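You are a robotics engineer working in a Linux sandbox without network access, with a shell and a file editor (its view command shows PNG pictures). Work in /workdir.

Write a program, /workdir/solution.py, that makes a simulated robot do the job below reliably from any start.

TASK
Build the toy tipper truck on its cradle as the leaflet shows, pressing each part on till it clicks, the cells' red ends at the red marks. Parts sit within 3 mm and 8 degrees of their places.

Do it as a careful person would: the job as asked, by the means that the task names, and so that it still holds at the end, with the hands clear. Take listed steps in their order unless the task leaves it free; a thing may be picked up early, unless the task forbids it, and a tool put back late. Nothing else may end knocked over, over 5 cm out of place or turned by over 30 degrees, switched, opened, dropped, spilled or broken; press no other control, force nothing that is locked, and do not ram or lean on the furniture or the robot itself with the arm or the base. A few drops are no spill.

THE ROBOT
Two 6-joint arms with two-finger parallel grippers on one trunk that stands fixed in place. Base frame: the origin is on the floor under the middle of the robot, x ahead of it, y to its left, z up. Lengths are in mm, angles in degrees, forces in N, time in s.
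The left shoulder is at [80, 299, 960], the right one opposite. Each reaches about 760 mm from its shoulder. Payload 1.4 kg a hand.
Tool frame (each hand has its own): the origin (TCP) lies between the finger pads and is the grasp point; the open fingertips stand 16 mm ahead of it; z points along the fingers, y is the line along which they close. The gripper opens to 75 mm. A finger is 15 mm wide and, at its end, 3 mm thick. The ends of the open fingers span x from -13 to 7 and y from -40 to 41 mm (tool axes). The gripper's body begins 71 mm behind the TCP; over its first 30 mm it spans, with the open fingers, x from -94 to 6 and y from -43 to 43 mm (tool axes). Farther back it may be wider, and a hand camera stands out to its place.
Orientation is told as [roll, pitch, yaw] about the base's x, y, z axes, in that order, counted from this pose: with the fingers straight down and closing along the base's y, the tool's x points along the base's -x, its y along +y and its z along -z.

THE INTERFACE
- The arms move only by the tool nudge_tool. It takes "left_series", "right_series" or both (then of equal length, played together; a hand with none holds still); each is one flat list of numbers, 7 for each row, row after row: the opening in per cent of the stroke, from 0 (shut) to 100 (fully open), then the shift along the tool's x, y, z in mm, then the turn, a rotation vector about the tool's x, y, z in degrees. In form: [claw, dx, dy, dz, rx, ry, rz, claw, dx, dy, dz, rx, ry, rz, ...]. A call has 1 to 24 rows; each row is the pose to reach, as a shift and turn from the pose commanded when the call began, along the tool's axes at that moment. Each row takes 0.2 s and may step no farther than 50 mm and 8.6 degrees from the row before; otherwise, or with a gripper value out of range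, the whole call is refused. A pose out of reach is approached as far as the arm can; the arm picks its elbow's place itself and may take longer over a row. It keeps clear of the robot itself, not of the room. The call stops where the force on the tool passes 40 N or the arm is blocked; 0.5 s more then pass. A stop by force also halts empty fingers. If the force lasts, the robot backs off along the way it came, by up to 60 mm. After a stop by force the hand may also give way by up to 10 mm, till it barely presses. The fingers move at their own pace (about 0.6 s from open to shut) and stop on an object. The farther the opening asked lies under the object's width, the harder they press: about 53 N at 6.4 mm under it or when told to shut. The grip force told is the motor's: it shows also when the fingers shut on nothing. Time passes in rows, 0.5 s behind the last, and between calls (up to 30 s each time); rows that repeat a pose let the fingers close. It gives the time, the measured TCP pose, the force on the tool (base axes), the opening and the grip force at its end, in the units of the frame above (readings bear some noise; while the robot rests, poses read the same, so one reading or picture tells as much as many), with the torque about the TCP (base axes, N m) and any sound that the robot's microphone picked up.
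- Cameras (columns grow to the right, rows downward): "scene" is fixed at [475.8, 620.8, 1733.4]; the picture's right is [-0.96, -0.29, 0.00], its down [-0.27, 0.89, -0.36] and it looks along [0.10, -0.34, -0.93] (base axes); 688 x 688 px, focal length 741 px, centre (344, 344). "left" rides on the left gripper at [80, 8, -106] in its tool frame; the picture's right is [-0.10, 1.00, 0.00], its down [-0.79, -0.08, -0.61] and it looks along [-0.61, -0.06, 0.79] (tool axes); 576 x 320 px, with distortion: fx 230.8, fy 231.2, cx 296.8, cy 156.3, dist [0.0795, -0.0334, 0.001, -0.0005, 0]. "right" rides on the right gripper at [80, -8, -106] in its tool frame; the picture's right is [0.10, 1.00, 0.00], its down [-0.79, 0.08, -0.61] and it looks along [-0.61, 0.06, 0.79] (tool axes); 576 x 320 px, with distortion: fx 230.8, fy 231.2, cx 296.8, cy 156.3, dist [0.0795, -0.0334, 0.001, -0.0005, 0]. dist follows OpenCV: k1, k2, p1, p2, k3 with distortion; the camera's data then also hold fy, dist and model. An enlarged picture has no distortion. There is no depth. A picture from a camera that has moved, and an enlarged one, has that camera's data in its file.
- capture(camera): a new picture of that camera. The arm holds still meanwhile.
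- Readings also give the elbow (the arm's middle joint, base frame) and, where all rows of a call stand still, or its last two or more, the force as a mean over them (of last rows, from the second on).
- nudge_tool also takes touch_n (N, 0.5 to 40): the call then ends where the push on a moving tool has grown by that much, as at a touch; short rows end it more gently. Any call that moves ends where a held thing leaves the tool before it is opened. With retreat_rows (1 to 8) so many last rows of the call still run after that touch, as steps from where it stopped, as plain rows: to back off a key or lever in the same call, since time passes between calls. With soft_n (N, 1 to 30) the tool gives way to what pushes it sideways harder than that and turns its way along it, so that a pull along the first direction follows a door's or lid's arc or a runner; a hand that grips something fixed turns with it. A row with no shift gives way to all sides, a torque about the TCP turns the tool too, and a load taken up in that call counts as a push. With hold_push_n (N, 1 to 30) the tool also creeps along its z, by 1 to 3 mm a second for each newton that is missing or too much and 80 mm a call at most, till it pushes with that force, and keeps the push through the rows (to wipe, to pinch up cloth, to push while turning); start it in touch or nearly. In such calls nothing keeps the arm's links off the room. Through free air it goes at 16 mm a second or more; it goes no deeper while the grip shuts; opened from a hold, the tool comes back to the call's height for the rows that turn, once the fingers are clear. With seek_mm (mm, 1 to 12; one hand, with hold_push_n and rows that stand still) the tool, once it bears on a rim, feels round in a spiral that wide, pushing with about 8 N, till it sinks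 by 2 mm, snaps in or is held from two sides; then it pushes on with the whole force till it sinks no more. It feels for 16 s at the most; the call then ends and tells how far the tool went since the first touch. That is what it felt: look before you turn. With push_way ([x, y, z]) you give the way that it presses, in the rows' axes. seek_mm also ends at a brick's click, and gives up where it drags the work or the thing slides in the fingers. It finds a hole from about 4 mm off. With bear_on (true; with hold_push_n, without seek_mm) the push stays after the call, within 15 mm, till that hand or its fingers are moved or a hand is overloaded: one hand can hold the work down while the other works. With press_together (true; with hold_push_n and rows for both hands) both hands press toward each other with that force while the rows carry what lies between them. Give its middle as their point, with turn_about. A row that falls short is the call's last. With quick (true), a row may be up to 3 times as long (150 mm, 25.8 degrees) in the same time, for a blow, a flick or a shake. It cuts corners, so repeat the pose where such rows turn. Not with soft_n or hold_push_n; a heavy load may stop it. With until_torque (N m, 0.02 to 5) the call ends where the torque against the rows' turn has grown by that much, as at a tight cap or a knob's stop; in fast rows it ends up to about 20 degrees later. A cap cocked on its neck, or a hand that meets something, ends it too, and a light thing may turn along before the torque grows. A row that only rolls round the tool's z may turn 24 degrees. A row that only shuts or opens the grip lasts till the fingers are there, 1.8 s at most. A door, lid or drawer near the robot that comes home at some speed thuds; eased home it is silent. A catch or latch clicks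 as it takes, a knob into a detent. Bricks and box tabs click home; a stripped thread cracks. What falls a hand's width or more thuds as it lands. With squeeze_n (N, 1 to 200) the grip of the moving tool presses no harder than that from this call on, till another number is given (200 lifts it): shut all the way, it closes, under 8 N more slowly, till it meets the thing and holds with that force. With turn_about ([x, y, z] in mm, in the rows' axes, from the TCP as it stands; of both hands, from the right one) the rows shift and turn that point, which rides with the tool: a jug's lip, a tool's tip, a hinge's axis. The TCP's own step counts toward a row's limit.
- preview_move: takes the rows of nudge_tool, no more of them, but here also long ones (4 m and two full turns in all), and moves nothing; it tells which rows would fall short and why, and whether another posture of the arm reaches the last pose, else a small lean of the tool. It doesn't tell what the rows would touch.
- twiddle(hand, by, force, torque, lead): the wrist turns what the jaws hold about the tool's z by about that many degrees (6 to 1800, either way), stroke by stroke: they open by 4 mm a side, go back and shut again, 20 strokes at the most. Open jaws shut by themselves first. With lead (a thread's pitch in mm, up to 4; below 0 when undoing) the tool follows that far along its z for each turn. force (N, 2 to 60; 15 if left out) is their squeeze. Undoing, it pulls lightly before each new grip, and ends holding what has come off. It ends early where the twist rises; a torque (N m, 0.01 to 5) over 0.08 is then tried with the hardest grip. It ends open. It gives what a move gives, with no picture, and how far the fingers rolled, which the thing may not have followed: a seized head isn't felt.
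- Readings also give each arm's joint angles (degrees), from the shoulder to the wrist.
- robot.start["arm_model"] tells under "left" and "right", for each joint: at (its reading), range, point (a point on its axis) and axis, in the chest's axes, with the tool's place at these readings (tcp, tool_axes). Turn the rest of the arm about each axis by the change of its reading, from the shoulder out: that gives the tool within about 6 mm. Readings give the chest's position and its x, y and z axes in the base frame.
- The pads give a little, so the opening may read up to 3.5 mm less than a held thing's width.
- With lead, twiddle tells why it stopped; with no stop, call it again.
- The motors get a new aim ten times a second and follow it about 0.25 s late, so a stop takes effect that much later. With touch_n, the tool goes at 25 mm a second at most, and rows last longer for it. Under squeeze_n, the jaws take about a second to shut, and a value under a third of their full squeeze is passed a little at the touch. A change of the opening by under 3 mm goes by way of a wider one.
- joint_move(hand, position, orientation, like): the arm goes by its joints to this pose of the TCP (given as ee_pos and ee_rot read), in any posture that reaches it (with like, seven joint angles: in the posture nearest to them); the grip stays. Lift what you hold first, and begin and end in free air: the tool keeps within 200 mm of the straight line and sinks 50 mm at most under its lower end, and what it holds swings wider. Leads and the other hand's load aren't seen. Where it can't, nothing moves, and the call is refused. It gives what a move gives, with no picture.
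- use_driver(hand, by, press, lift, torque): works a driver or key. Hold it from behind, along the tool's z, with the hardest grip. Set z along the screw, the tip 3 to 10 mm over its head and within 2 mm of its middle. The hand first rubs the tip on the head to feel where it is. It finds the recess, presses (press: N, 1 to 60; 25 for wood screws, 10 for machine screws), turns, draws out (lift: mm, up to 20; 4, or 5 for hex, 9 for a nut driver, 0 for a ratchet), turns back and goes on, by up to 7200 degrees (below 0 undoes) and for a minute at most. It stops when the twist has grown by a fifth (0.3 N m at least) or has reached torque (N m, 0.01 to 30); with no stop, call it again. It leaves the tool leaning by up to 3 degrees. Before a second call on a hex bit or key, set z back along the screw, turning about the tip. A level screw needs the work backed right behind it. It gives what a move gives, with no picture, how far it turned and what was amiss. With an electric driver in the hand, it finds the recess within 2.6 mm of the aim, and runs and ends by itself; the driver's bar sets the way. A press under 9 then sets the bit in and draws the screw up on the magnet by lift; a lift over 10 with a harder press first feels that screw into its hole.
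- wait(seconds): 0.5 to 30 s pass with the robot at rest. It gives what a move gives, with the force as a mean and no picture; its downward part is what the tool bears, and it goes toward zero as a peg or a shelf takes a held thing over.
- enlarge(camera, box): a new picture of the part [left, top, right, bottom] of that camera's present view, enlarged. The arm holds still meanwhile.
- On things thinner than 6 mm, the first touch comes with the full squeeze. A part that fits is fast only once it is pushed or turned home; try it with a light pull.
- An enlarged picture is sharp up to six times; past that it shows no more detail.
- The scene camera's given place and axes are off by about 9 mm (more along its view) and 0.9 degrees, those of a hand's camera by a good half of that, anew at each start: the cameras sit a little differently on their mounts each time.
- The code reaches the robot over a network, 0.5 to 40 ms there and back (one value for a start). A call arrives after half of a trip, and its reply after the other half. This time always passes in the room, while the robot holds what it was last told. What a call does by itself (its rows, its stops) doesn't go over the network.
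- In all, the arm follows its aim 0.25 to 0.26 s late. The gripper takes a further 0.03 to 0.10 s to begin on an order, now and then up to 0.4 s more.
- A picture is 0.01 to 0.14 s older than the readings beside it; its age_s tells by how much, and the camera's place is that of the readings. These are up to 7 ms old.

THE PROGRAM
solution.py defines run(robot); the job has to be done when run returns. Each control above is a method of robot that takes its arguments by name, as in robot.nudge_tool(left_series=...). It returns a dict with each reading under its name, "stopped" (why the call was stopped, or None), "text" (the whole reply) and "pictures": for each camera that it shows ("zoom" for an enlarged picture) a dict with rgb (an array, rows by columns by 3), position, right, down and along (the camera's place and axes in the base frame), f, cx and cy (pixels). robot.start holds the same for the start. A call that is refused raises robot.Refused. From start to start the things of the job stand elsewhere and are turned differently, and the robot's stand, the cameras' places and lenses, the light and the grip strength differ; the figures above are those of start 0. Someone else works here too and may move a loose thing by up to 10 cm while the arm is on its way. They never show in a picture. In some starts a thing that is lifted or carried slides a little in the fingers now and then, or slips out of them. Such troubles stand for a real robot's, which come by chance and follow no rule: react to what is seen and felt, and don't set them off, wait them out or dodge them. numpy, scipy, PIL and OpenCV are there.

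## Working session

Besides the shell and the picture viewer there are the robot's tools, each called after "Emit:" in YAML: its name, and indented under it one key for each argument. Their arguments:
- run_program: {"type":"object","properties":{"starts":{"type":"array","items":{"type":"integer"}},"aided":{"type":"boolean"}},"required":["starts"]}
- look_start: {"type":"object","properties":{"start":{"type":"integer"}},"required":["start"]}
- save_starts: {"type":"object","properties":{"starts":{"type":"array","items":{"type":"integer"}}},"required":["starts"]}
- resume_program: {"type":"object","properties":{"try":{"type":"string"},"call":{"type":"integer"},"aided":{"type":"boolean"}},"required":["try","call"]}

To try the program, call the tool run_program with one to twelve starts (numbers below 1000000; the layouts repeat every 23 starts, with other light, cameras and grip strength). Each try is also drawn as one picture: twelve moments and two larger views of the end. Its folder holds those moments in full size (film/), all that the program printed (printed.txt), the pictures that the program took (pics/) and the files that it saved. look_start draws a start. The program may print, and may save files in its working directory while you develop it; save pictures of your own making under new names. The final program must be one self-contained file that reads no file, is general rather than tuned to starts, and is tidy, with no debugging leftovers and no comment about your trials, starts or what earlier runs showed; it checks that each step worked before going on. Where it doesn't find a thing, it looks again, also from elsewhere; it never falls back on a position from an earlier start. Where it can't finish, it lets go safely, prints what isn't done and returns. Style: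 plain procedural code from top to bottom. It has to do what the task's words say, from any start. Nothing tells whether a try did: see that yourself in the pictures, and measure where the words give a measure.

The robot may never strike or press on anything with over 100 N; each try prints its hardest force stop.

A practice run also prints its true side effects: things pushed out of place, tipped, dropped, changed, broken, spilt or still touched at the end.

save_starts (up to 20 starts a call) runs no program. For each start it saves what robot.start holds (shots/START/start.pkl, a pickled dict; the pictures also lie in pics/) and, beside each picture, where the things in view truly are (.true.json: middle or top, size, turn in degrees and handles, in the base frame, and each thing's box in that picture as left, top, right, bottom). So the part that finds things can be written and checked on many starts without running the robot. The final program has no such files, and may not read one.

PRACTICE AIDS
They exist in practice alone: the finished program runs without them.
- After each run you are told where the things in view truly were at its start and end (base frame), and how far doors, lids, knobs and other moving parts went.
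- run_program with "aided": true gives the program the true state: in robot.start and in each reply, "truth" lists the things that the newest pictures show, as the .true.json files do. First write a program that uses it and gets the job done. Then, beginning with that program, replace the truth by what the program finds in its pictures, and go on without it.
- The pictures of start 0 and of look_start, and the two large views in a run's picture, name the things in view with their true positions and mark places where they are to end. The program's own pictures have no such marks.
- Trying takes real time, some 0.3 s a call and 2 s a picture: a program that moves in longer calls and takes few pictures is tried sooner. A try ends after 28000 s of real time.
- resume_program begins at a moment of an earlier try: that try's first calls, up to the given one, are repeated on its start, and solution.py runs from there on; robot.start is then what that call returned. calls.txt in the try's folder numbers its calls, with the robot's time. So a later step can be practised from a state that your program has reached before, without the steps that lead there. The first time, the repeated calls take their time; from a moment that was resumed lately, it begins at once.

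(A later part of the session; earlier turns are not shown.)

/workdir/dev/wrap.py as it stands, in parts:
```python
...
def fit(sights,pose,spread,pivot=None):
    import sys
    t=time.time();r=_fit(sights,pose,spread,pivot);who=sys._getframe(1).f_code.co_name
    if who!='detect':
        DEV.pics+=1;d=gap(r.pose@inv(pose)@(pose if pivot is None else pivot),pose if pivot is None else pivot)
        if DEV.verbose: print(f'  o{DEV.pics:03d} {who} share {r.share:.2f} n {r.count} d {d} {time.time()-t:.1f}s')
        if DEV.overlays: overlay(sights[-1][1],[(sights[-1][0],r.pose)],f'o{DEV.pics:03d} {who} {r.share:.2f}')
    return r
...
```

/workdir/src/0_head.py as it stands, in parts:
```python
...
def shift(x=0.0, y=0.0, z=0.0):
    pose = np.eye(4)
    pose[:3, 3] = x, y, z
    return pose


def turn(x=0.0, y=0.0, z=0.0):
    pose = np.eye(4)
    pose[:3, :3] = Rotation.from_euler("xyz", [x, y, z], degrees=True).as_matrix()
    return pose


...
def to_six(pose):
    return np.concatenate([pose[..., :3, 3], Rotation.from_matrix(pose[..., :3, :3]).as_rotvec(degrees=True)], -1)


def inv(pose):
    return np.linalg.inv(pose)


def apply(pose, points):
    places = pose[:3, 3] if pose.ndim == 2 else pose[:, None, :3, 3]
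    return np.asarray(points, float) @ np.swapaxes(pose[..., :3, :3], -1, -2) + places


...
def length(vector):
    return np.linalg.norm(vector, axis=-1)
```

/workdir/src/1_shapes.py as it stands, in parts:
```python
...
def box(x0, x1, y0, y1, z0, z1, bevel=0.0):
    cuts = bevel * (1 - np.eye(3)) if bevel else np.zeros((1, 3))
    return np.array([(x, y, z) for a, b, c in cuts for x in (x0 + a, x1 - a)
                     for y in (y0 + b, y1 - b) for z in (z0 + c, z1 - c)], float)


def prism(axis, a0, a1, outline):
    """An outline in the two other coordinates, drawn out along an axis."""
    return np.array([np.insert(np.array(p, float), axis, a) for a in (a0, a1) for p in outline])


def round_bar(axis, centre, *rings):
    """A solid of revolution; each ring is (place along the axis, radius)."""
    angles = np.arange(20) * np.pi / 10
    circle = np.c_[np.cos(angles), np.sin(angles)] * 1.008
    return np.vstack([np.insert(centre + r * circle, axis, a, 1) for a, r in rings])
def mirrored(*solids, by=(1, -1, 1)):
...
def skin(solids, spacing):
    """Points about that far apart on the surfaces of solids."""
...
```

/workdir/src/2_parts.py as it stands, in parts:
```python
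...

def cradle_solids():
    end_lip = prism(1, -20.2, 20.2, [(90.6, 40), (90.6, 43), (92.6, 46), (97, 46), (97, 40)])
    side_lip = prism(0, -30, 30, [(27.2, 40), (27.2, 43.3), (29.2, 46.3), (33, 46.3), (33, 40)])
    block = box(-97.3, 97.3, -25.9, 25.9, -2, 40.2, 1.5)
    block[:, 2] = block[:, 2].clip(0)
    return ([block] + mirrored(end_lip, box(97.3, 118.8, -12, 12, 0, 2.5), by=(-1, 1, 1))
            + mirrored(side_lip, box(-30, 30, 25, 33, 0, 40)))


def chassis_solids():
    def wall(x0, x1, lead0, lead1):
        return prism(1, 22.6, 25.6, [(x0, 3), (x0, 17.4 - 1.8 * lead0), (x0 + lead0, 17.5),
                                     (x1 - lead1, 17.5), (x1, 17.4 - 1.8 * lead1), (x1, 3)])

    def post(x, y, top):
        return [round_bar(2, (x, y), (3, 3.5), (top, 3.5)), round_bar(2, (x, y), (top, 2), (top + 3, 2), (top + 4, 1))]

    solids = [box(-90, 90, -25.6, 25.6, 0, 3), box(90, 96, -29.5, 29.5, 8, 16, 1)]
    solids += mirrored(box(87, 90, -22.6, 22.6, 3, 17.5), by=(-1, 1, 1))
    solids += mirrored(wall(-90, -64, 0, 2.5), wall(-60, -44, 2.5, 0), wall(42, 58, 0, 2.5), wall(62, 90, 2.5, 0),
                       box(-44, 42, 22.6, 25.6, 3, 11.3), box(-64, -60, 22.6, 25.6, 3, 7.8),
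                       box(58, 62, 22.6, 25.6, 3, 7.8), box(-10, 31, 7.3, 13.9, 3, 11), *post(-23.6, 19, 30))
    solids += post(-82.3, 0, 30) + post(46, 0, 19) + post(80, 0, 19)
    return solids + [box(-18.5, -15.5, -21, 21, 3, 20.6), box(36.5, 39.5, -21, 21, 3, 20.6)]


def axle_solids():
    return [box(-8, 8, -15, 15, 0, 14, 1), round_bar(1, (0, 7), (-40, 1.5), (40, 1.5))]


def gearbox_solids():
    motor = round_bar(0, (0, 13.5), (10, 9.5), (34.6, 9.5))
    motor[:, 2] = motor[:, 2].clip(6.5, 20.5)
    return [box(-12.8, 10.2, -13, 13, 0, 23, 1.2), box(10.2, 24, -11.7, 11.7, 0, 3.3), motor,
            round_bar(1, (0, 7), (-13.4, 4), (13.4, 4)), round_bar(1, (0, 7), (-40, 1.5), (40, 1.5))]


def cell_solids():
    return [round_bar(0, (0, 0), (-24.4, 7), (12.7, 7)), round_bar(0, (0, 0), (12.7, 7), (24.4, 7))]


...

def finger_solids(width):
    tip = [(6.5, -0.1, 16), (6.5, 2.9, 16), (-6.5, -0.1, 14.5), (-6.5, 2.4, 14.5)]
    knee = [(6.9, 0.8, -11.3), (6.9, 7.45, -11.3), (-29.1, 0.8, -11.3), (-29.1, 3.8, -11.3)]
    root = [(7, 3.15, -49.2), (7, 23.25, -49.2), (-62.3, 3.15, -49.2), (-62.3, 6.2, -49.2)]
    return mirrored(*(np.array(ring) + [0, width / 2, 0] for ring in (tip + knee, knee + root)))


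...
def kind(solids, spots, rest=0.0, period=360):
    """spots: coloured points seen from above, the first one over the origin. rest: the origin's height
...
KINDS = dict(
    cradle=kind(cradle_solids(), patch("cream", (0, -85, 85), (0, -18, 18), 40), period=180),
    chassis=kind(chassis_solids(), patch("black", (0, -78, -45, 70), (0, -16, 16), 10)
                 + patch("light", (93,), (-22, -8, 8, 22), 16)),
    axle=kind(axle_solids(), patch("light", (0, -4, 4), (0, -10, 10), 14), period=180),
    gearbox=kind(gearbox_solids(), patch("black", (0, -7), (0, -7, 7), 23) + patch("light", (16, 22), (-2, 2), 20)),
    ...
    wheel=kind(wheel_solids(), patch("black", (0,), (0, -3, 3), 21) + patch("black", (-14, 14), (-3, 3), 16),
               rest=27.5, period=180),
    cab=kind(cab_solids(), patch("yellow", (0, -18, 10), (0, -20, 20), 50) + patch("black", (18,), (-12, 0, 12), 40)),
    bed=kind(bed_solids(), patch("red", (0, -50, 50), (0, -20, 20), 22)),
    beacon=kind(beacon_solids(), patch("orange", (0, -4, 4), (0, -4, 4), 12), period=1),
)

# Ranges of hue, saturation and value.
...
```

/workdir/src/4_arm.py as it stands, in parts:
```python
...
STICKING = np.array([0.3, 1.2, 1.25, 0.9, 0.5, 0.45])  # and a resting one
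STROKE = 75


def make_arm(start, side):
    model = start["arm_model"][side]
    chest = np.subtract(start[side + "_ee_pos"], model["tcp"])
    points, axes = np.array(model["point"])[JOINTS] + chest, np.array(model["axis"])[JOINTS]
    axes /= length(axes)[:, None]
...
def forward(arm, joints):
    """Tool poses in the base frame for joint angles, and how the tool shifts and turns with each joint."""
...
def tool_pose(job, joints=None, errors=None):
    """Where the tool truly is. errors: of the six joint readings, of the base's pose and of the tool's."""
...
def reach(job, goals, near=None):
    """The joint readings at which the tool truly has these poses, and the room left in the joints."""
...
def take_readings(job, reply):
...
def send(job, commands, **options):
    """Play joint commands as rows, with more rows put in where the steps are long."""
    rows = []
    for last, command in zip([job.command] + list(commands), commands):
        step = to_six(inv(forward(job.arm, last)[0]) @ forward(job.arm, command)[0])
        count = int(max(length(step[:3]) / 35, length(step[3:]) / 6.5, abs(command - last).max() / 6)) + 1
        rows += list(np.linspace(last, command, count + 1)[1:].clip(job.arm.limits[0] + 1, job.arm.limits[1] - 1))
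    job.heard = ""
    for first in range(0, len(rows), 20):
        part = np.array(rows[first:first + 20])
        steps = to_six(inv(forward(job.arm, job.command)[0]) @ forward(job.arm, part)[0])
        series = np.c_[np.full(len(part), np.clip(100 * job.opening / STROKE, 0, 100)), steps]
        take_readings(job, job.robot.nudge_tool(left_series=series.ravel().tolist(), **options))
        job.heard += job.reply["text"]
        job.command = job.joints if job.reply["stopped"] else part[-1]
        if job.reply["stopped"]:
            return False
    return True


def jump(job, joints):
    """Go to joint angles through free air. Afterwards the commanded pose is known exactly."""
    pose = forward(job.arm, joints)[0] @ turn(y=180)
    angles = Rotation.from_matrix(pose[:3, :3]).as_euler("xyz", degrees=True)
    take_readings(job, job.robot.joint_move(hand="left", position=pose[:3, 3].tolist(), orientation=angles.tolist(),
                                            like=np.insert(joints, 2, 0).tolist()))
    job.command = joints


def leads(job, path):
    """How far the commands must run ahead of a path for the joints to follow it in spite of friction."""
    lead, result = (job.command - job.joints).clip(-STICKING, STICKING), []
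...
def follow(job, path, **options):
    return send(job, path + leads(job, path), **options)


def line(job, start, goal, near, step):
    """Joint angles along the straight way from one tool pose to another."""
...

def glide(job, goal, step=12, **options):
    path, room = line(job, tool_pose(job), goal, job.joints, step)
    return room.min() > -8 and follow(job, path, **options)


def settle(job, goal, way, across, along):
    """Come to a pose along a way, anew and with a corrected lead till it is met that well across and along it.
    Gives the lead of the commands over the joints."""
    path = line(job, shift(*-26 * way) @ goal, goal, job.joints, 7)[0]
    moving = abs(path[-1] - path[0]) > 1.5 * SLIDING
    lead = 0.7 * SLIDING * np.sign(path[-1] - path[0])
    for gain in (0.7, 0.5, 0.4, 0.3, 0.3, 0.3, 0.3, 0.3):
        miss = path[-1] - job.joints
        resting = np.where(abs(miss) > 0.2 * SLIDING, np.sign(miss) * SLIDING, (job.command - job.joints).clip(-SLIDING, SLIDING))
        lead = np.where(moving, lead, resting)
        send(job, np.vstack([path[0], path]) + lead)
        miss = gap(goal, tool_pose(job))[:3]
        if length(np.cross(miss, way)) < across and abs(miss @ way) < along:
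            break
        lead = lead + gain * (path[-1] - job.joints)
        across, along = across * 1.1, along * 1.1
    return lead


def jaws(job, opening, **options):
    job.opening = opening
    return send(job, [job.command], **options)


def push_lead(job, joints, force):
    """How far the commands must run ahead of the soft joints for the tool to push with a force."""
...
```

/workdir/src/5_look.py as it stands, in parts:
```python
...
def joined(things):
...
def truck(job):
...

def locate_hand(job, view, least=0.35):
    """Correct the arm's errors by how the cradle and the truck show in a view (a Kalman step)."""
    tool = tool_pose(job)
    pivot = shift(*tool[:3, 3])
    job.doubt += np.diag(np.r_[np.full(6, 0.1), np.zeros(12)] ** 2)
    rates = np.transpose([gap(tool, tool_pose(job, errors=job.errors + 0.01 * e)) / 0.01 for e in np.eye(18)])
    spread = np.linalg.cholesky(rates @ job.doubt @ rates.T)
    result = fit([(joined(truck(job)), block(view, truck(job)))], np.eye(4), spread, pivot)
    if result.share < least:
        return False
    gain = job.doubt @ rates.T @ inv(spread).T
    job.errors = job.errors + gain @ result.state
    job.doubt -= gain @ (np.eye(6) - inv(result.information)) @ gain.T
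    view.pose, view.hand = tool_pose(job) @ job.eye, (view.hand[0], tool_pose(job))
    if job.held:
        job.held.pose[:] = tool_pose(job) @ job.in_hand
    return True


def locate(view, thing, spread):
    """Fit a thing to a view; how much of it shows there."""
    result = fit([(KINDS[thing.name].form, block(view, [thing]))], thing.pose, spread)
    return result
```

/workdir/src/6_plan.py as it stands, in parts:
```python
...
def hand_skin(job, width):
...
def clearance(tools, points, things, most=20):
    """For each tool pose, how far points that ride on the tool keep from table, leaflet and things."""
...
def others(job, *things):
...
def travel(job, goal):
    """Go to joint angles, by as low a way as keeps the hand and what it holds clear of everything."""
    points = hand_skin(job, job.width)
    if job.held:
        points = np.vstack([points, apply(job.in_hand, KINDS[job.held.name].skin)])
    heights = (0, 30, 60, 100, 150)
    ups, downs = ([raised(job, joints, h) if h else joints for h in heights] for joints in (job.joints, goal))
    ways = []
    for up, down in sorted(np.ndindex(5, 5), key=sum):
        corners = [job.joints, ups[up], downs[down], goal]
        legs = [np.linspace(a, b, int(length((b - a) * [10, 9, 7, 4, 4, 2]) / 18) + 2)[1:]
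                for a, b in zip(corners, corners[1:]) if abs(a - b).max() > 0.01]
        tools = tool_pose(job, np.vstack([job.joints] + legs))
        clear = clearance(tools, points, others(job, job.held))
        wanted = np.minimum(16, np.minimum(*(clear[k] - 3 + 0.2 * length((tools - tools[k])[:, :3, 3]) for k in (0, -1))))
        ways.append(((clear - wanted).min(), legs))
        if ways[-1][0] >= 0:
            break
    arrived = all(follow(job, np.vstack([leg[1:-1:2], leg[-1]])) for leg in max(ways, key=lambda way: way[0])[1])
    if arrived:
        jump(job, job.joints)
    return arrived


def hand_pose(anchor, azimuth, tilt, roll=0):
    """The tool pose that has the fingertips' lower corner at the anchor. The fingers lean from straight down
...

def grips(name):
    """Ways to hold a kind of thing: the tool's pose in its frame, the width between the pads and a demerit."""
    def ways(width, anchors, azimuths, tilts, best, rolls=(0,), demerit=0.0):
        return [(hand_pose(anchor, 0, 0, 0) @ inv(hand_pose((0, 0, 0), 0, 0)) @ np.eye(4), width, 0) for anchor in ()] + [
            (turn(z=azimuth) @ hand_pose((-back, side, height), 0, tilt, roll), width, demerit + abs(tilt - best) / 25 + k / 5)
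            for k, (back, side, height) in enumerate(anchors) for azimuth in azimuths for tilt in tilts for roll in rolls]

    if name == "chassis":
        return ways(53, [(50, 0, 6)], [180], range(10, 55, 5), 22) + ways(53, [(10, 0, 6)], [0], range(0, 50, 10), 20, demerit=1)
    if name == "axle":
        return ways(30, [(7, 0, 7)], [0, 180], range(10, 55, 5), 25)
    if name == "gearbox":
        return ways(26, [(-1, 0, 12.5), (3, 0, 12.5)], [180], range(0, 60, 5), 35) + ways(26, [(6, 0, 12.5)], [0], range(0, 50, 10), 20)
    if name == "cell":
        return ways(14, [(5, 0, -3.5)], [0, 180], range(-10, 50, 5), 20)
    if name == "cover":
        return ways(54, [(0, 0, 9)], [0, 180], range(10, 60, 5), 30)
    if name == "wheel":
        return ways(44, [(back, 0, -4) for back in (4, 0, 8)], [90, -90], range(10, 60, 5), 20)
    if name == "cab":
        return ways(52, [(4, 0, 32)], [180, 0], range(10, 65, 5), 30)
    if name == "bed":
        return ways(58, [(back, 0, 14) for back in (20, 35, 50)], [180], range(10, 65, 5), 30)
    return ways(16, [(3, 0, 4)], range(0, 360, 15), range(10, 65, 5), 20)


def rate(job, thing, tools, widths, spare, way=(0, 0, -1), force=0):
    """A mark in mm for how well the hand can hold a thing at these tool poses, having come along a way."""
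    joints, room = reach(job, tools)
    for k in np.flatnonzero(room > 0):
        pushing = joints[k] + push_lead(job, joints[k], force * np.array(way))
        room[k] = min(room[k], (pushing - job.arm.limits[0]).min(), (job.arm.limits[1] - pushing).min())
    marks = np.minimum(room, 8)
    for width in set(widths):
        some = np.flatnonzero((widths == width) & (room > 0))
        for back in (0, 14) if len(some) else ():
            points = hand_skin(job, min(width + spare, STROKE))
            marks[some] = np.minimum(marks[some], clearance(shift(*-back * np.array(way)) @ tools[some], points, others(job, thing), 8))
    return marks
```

View /workdir/v/a.png

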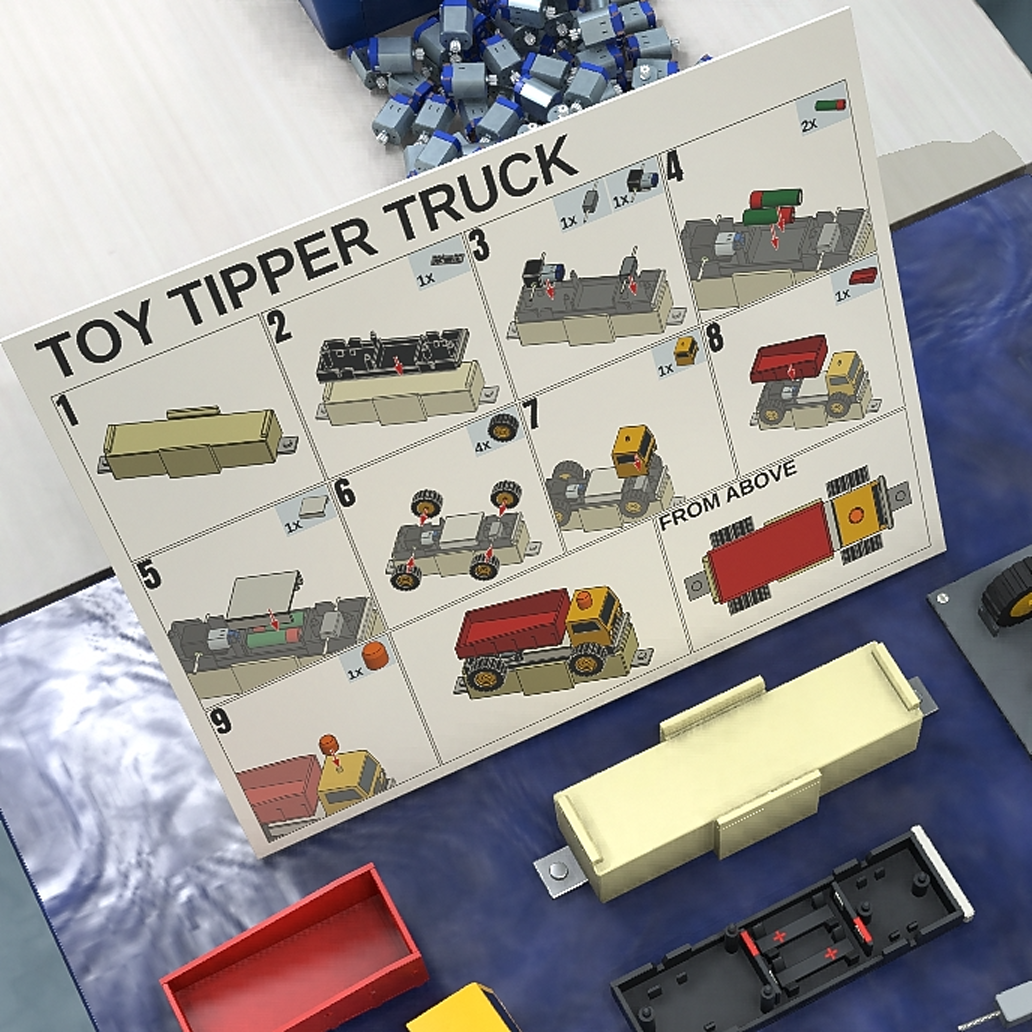

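```bash
cd /workdir && python3 - <<'E'
s=open('src/2_parts.py').read()
a=s.index('def cradle_solids');b=s.index('def finger_solids')
new='''def cradle_solids():
    end_lip = prism(1, -20, 20, [(90.6, 40), (90.6, 43.6), (92.5, 45.8), (97.4, 45.8), (97.4, 40)])
    side_lip = prism(0, -30.1, 30.1, [(28.1, 39.2), (28.1, 44.2), (29.6, 46.9), (33.2, 46.9), (33.2, 39.2)])
    block = box(-97.4, 97.4, -26, 26, -2, 40, 1)
    block[:, 2] = block[:, 2].clip(0)
    return ([block] + mirrored(end_lip, box(97.4, 119, -11.9, 11.9, 0, 2.8), by=(-1, 1, 1))
            + mirrored(side_lip, box(-30.1, 30.1, 25, 33.2, 0, 39.2)))


def bay_solids():
    """One half of the battery bay: an end wall with its red mark and contacts, a plus sign and ribs."""
    ribs = [prism(0, 15, 21.1, [(10.6 + s * 4.3, 3), (10.6 + s * 4.3, 9.8), (10.6 + s * 9.4, 15), (10.6 + s * 9.4, 3)])
            for s in (1, -1)]
    return [box(26, 29, -19.7, 19.7, 3, 20.8), box(25.9, 29.1, -17.6, -3.6, 20.8, 21.4),
            box(6, 13, -11.3, -9.9, 8.9, 9.1), box(8.8, 10.2, -14.1, -7.1, 8.9, 9.1)
            ] + mirrored(box(25.7, 26, 6.5, 14.7, 11.8, 20.1), *ribs)


def chassis_solids():
    def wall(x0, x1, notch0, notch1):
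        return prism(1, 24, 27, [(x0, 3), (x0, 18 - 4 * notch0), (x0 + 2.5 * notch0, 18),
                                 (x1 - 2.5 * notch1, 18), (x1, 18 - 4 * notch1), (x1, 3)])

    def post(x, y, top):
        return [round_bar(2, (x, y), (3, 3.65), (top, 3.65)),
                round_bar(2, (x, y), (top, 2.2), (top + 4.8, 2.2), (top + 6, 1))]

    def guide(x0, x1, y):
        return prism(0, x0, x1, [(y, 3), (y, 8), (y + 2, 11), (y + 2.5, 11), (y + 2.5, 3)])

    solids = [box(-90, 90, -26.8, 26.8, 0, 3), box(90, 96.1, -29, 29, 7, 16, 1)]
    solids += mirrored(box(87, 90, -24, 24, 3, 18), by=(-1, 1, 1))
    solids += mirrored(wall(-90, -64, 0, 1), wall(-60, -44, 1, 0), wall(42, 58, 0, 1), wall(62, 90, 1, 0),
                       box(-44, 42, 24, 27, 3, 11.8), box(-64, -60, 24, 27, 3, 8.2), box(58, 62, 24, 27, 3, 8.2),
                       guide(52, 57, 15.5), guide(63, 68, 15.5), guide(-74.3, -67, 13.7), guide(-57.2, -52, 13.7),
                       box(-11, 31.8, 6.9, 14.3, 3, 8.9), *post(-23, 19, 28))
    solids += post(-82, 0, 28) + post(46, 0, 18) + post(80, 0, 18)
    return solids + [solid + [10.5, 0, 0] for solid in mirrored(*bay_solids(), by=(-1, -1, 1))]


def axle_solids():
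    return [box(-7.9, 7.9, -15, 15, 0, 14, 1.2), round_bar(1, (0, 7), (-38.6, 1.45), (38.6, 1.45))]


def gearbox_solids():
    motor = round_bar(0, (0, 13.5), (10, 9.2), (35, 9.2))
    motor[:, 2] = motor[:, 2].clip(6.6, 20.4)
    return [box(-13, 10, -13, 13, 0, 23.2, 1.2), box(10, 24.2, -10.8, 10.8, 0, 2.8), motor,
            round_bar(1, (0, 7), (-13.3, 4.1), (13.3, 4.1)), round_bar(1, (0, 7), (-38.6, 1.45), (38.6, 1.45))]


def cell_solids():
    return [round_bar(0, (0, 0), (x0, r), (x1, r)) for x0, x1, r in ((-25, 12, 6.96), (12, 23.4, 6.96), (23.4, 25, 2.45))]


def cover_solids():
    tongue = prism(0, -25, 25, [(21.2, 17.4), (21.2, 0), (21.7, 0), (23.5, 3), (23.5, 17.4)])
    return [box(-29, 29, -27, 27, 17.4, 19.7)] + mirrored(box(-29, 29, 23.5, 27, 4.8, 17.4), tongue)


def wheel_solids():
    """The hole is in the face toward +y; the other face shows a rim and a hub."""
    return [round_bar(1, (0, 0), (-y0, r), (y1, r))
            for y0, y1, r in ((7.87, 7.87, 21.8), (7.97, 7.97, 12.92), (8.1, 0, 11), (8.2, 0, 4.3), (0, 8.1, 2.7))]


def cab_solids():
    body = prism(1, -26, 26, [(-24, 6.1), (-24, 49.9), (15.2, 49.9), (23, 25.8), (23, 6.1)])
    window = prism(1, 26, 26.2, [(-17, 29.1), (-17, 44.9), (12, 44.9), (17, 29.1)])
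    windscreen = prism(1, -22, 22, [(22, 28.8), (16.5, 45.8), (16.7, 45.8), (22.2, 28.8)])
    peg = round_bar(2, (-5, 0), (49.9, 2.4), (54.8, 2.4), (55.8, 1.4))
    return [body, peg, windscreen, box(23, 23.3, -11, 11, 9.8, 21.8)] + mirrored(window, box(-24, 23, 23.5, 26, 0, 6.1))


def bed_solids():
    side = prism(1, 25.9, 29, [(-61, 9.4), (-61, 26), (43, 41.8), (61, 41.8), (61, 9.4)])
    return [box(-61, 61, -29, 29, 6.6, 9.4), box(58.1, 61, -25.9, 25.9, 9.4, 41.8),
            box(-61, -58.1, -25.9, 25.9, 9.4, 26)] + mirrored(side)


def beacon_solids():
    return [round_bar(2, (0, 0), (0, 8), (11.8, 8), (15.8, 6.5))]


'''
s=s[:a]+new+s[b:]
s=s.replace('''rest=27.5, period=180),''','''rest=27.5),''')
s=s.replace('''period=1),\n''','''period=1),\n    holder=kind([box(-48, 48, -32, 32, 0, 5.5)], []),\n''')
open('src/2_parts.py','w').write(s)

s=open('src/4_arm.py').read()
s=s.replace('''STROKE = 75
''','''STROKE = 75
DOWN = np.array([0.0, 0, -1])


class Trouble(Exception):
    """A step went otherwise than it should."""
''')
a=s.index('    job.heard = ""\n');b=s.index('def jump')
s=s[:a]+'''    for first in range(0, len(rows), 20):
        part = np.array(rows[first:first + 20])
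        steps = to_six(inv(forward(job.arm, job.command)[0]) @ forward(job.arm, part)[0])
        series = np.c_[np.full(len(part), np.clip(100 * job.opening / STROKE, 0, 100)), steps]
        take_readings(job, job.robot.nudge_tool(left_series=series.ravel().tolist(), **options))
        job.command = part[-1]
        check_reply(job)


def check_reply(job):
    job.clicked = job.clicked or "snap" in job.reply["text"]
    if job.reply["stopped"]:
        job.command = job.joints
    if job.held and ("left the tool" in str(job.reply["stopped"]) or job.width < job.held_width / 3):
        name, job.held = job.held.name, None
        raise Trouble(f"the {name} left the fingers")
    if job.reply["stopped"]:
        raise Trouble(job.reply["stopped"])


'''+s[b:]
s=s.replace('''    job.command = joints


def leads''','''    job.command = joints
    check_reply(job)


def leads''')
s=s.replace("    return send(job, path + leads(job, path), **options)","    send(job, path + leads(job, path), **options)")
a=s.index('def glide');b=s.index('def settle')
s=s[:a]+'''def glide(job, goal):
    follow(job, line(job, tool_pose(job), goal, job.joints, 10)[0])


'''+s[b:]
s=s.replace("    return send(job, [job.command], **options)","    send(job, [job.command], **options)")
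open('src/4_arm.py','w').write(s)

s=open('src/5_look.py').read()
a=s.index('def locate(view')
s=s[:a]+'''def corners(things, margin=0):
    """The corners of boxes round things."""
    return np.vstack([apply(t.pose, box(*np.c_[KINDS[t.name].low - margin, KINDS[t.name].high + margin].ravel()))
                      for t in things])


def locate_truck(job, view):
    """Correct the arm's errors, and follow the truck through the play that it has in the cradle."""
    if not locate_hand(job, view):
        raise Trouble("the truck doesn't show as it should")
    parts = truck(job)[1:]
    if parts:
        result = fit([(joined(parts), block(view, parts))], np.eye(4), (0.5, 0.5, 0, 0, 0, 0.3), parts[0].pose)
        for part in parts:
            part.pose[:] = result.pose @ part.pose


def locate(view, thing, spread, pivot=None):
    return fit([(KINDS[thing.name].form, block(view, [thing]))], thing.pose, spread, pivot)


def locate_held(job, view):
    """Find how the held thing lies between the fingers; it may have slid or turned there."""
    tool = tool_pose(job)
    for spread in ((2, 0.6, 2, 1, 3, 1), (6, 0.8, 6, 2, 14, 2)):
        result = locate(view, job.held, spread, tool @ shift(z=8))
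        if result.share > 0.42:
            break
    if result.share < 0.25:
        raise Trouble(f"the {job.held.name} doesn't show in the fingers")
    job.held.pose[:] = result.pose
    job.in_hand = inv(tool) @ result.pose


'''
s=s.replace("def locate_hand(job, view, least=0.35):","def locate_hand(job, view):").replace("result.share < least","result.share < 0.22")
open('src/5_look.py','w').write(s)

s=open('src/6_plan.py').read()
s=s.replace('''    arrived = all(follow(job, np.vstack([leg[1:-1:2], leg[-1]])) for leg in max(ways, key=lambda way: way[0])[1])
    if arrived:
        jump(job, job.joints)
    return arrived
''','''    for leg in max(ways, key=lambda way: way[0])[1]:
        follow(job, np.vstack([leg[1:-1:2], leg[-1]]))
    jump(job, job.joints)
''')
a=s.index('def grips(name)')
s=s[:a]+'''def grips(name):
    """Ways to hold a kind of thing: the tool's poses in its frame, the widths between the pads and demerits."""
    def ways(width, anchors, azimuths, tilts, best, rolls=(0,), demerit=0.0):
        return [(turn(z=azimuth) @ hand_pose((-back, side, height), 0, tilt, roll), width,
                 demerit + abs(tilt - best) / 25 + abs(roll) / 10 + k / 5)
                for k, (back, side, height) in enumerate(anchors)
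                for azimuth in azimuths for tilt in range(tilts[0], tilts[1] + 1, 4) for roll in rolls]

    table = dict(
        chassis=lambda: ways(54, [(50, 0, 8)], [180], (10, 54), 24) + ways(54, [(10, 0, 6)], [0], (0, 48), 20, demerit=1),
        axle=lambda: ways(30, [(6, 0, 8.5)], [0, 180], (20, 52), 28),
        gearbox=lambda: ways(26, [(-1, 0, 12.5), (3, 0, 12.5)], [180], (0, 56), 36) + ways(26, [(6, 0, 12.5)], [0], (0, 48), 20),
        cell=lambda: ways(14, [(5, 0, -3.5)], [0, 180], (-12, 48), 24),
        cover=lambda: ways(54, [(6, 0, 9)], [0, 180], (10, 58), 30),
        wheel=lambda: ways(44, [(4, 0, -5), (8, 0, -5), (0, 0, -5)], [90, -90], (12, 60), 32),
        cab=lambda: ways(52, [(4, 0, 30)], [180, 0], (10, 66), 34),
        bed=lambda: ways(58, [(back, 0, 14) for back in (0, 20, 40)], [180], (10, 62), 34)
        + ways(3, [(back, -59.5, 28) for back in (5, 18)], [90], (10, 66), 30, demerit=4),
        beacon=lambda: ways(16, [(3, 0, 4)], range(-45, 46, 15), (12, 64), 28, (0, -10, 10)))
    return [np.array(column) for column in zip(*table[name]())]


def rate(job, thing, tools, widths, spare, way=DOWN, force=0):
    """A mark in mm for how well the hand can hold a thing at these tool poses, having come along a way."""
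    joints, room = reach(job, tools)
    for k in np.flatnonzero(room > 0) if force else ():
        pushing = joints[k] + push_lead(job, joints[k], force * way)
        room[k] = min(room[k], (pushing - job.arm.limits[0]).min(), (job.arm.limits[1] - pushing).min())
    marks = np.minimum(room, 8)
    for width in set(widths):
        points = hand_skin(job, min(width + spare, STROKE))
        for back in (0, 14):
            some = np.flatnonzero((widths == width) & (marks > -4))
            clear = clearance(shift(*-back * way) @ tools[some], points, others(job, thing), 8)
            marks[some] = np.minimum(marks[some], clear)
    return marks


def merit(*marks):
    """One figure for several marks: the least counts most, and little is gained past 3 mm."""
    return np.minimum(np.min(np.broadcast_arrays(*marks), 0), 3) + 0.05 * sum(marks)


def rate_seats(job, thing, seats, poses, widths):
    """For each seat and each grip, a mark."""
    return np.array([rate(job, thing, seat.pose @ poses, widths, 3, seat.way, 19) for seat in seats])


def resting_places(job, thing):
    """Poses in which a thing may be set down: where its like lay in their holders, or where parts lay on the table."""
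    held = KINDS[thing.name].rest > 0
    places = [pose @ turn(z=angle) for name, pose in job.first_places if name == thing.name for angle in (0, 180)]
    if not held:
        spots = [pose[:2, 3] for name, pose in job.first_places if not KINDS[name].rest]
        spots.sort(key=lambda spot: length(spot - apply(job.base, job.arm.points[0])[:2]))
        places = [shift(*spot) @ turn(z=angle) for spot in spots[:4] for angle in range(0, 360, 12)]
    obstacles = [other for other in others(job, thing) if not (held and other.name == "holder")]
    places = np.array(places)
    return places[clearance(places + shift(z=20) - np.eye(4), KINDS[thing.name].skin, [], 20) > 0][
        clearance(places, KINDS[thing.name].skin[KINDS[thing.name].skin[:, 2] > 0] , obstacles, 20) > -99]


'''
open('src/6_plan.py','w').write(s)
E
sed -n 1,30p src/6_plan.py >/dev/null
```

```text
(no output)
```

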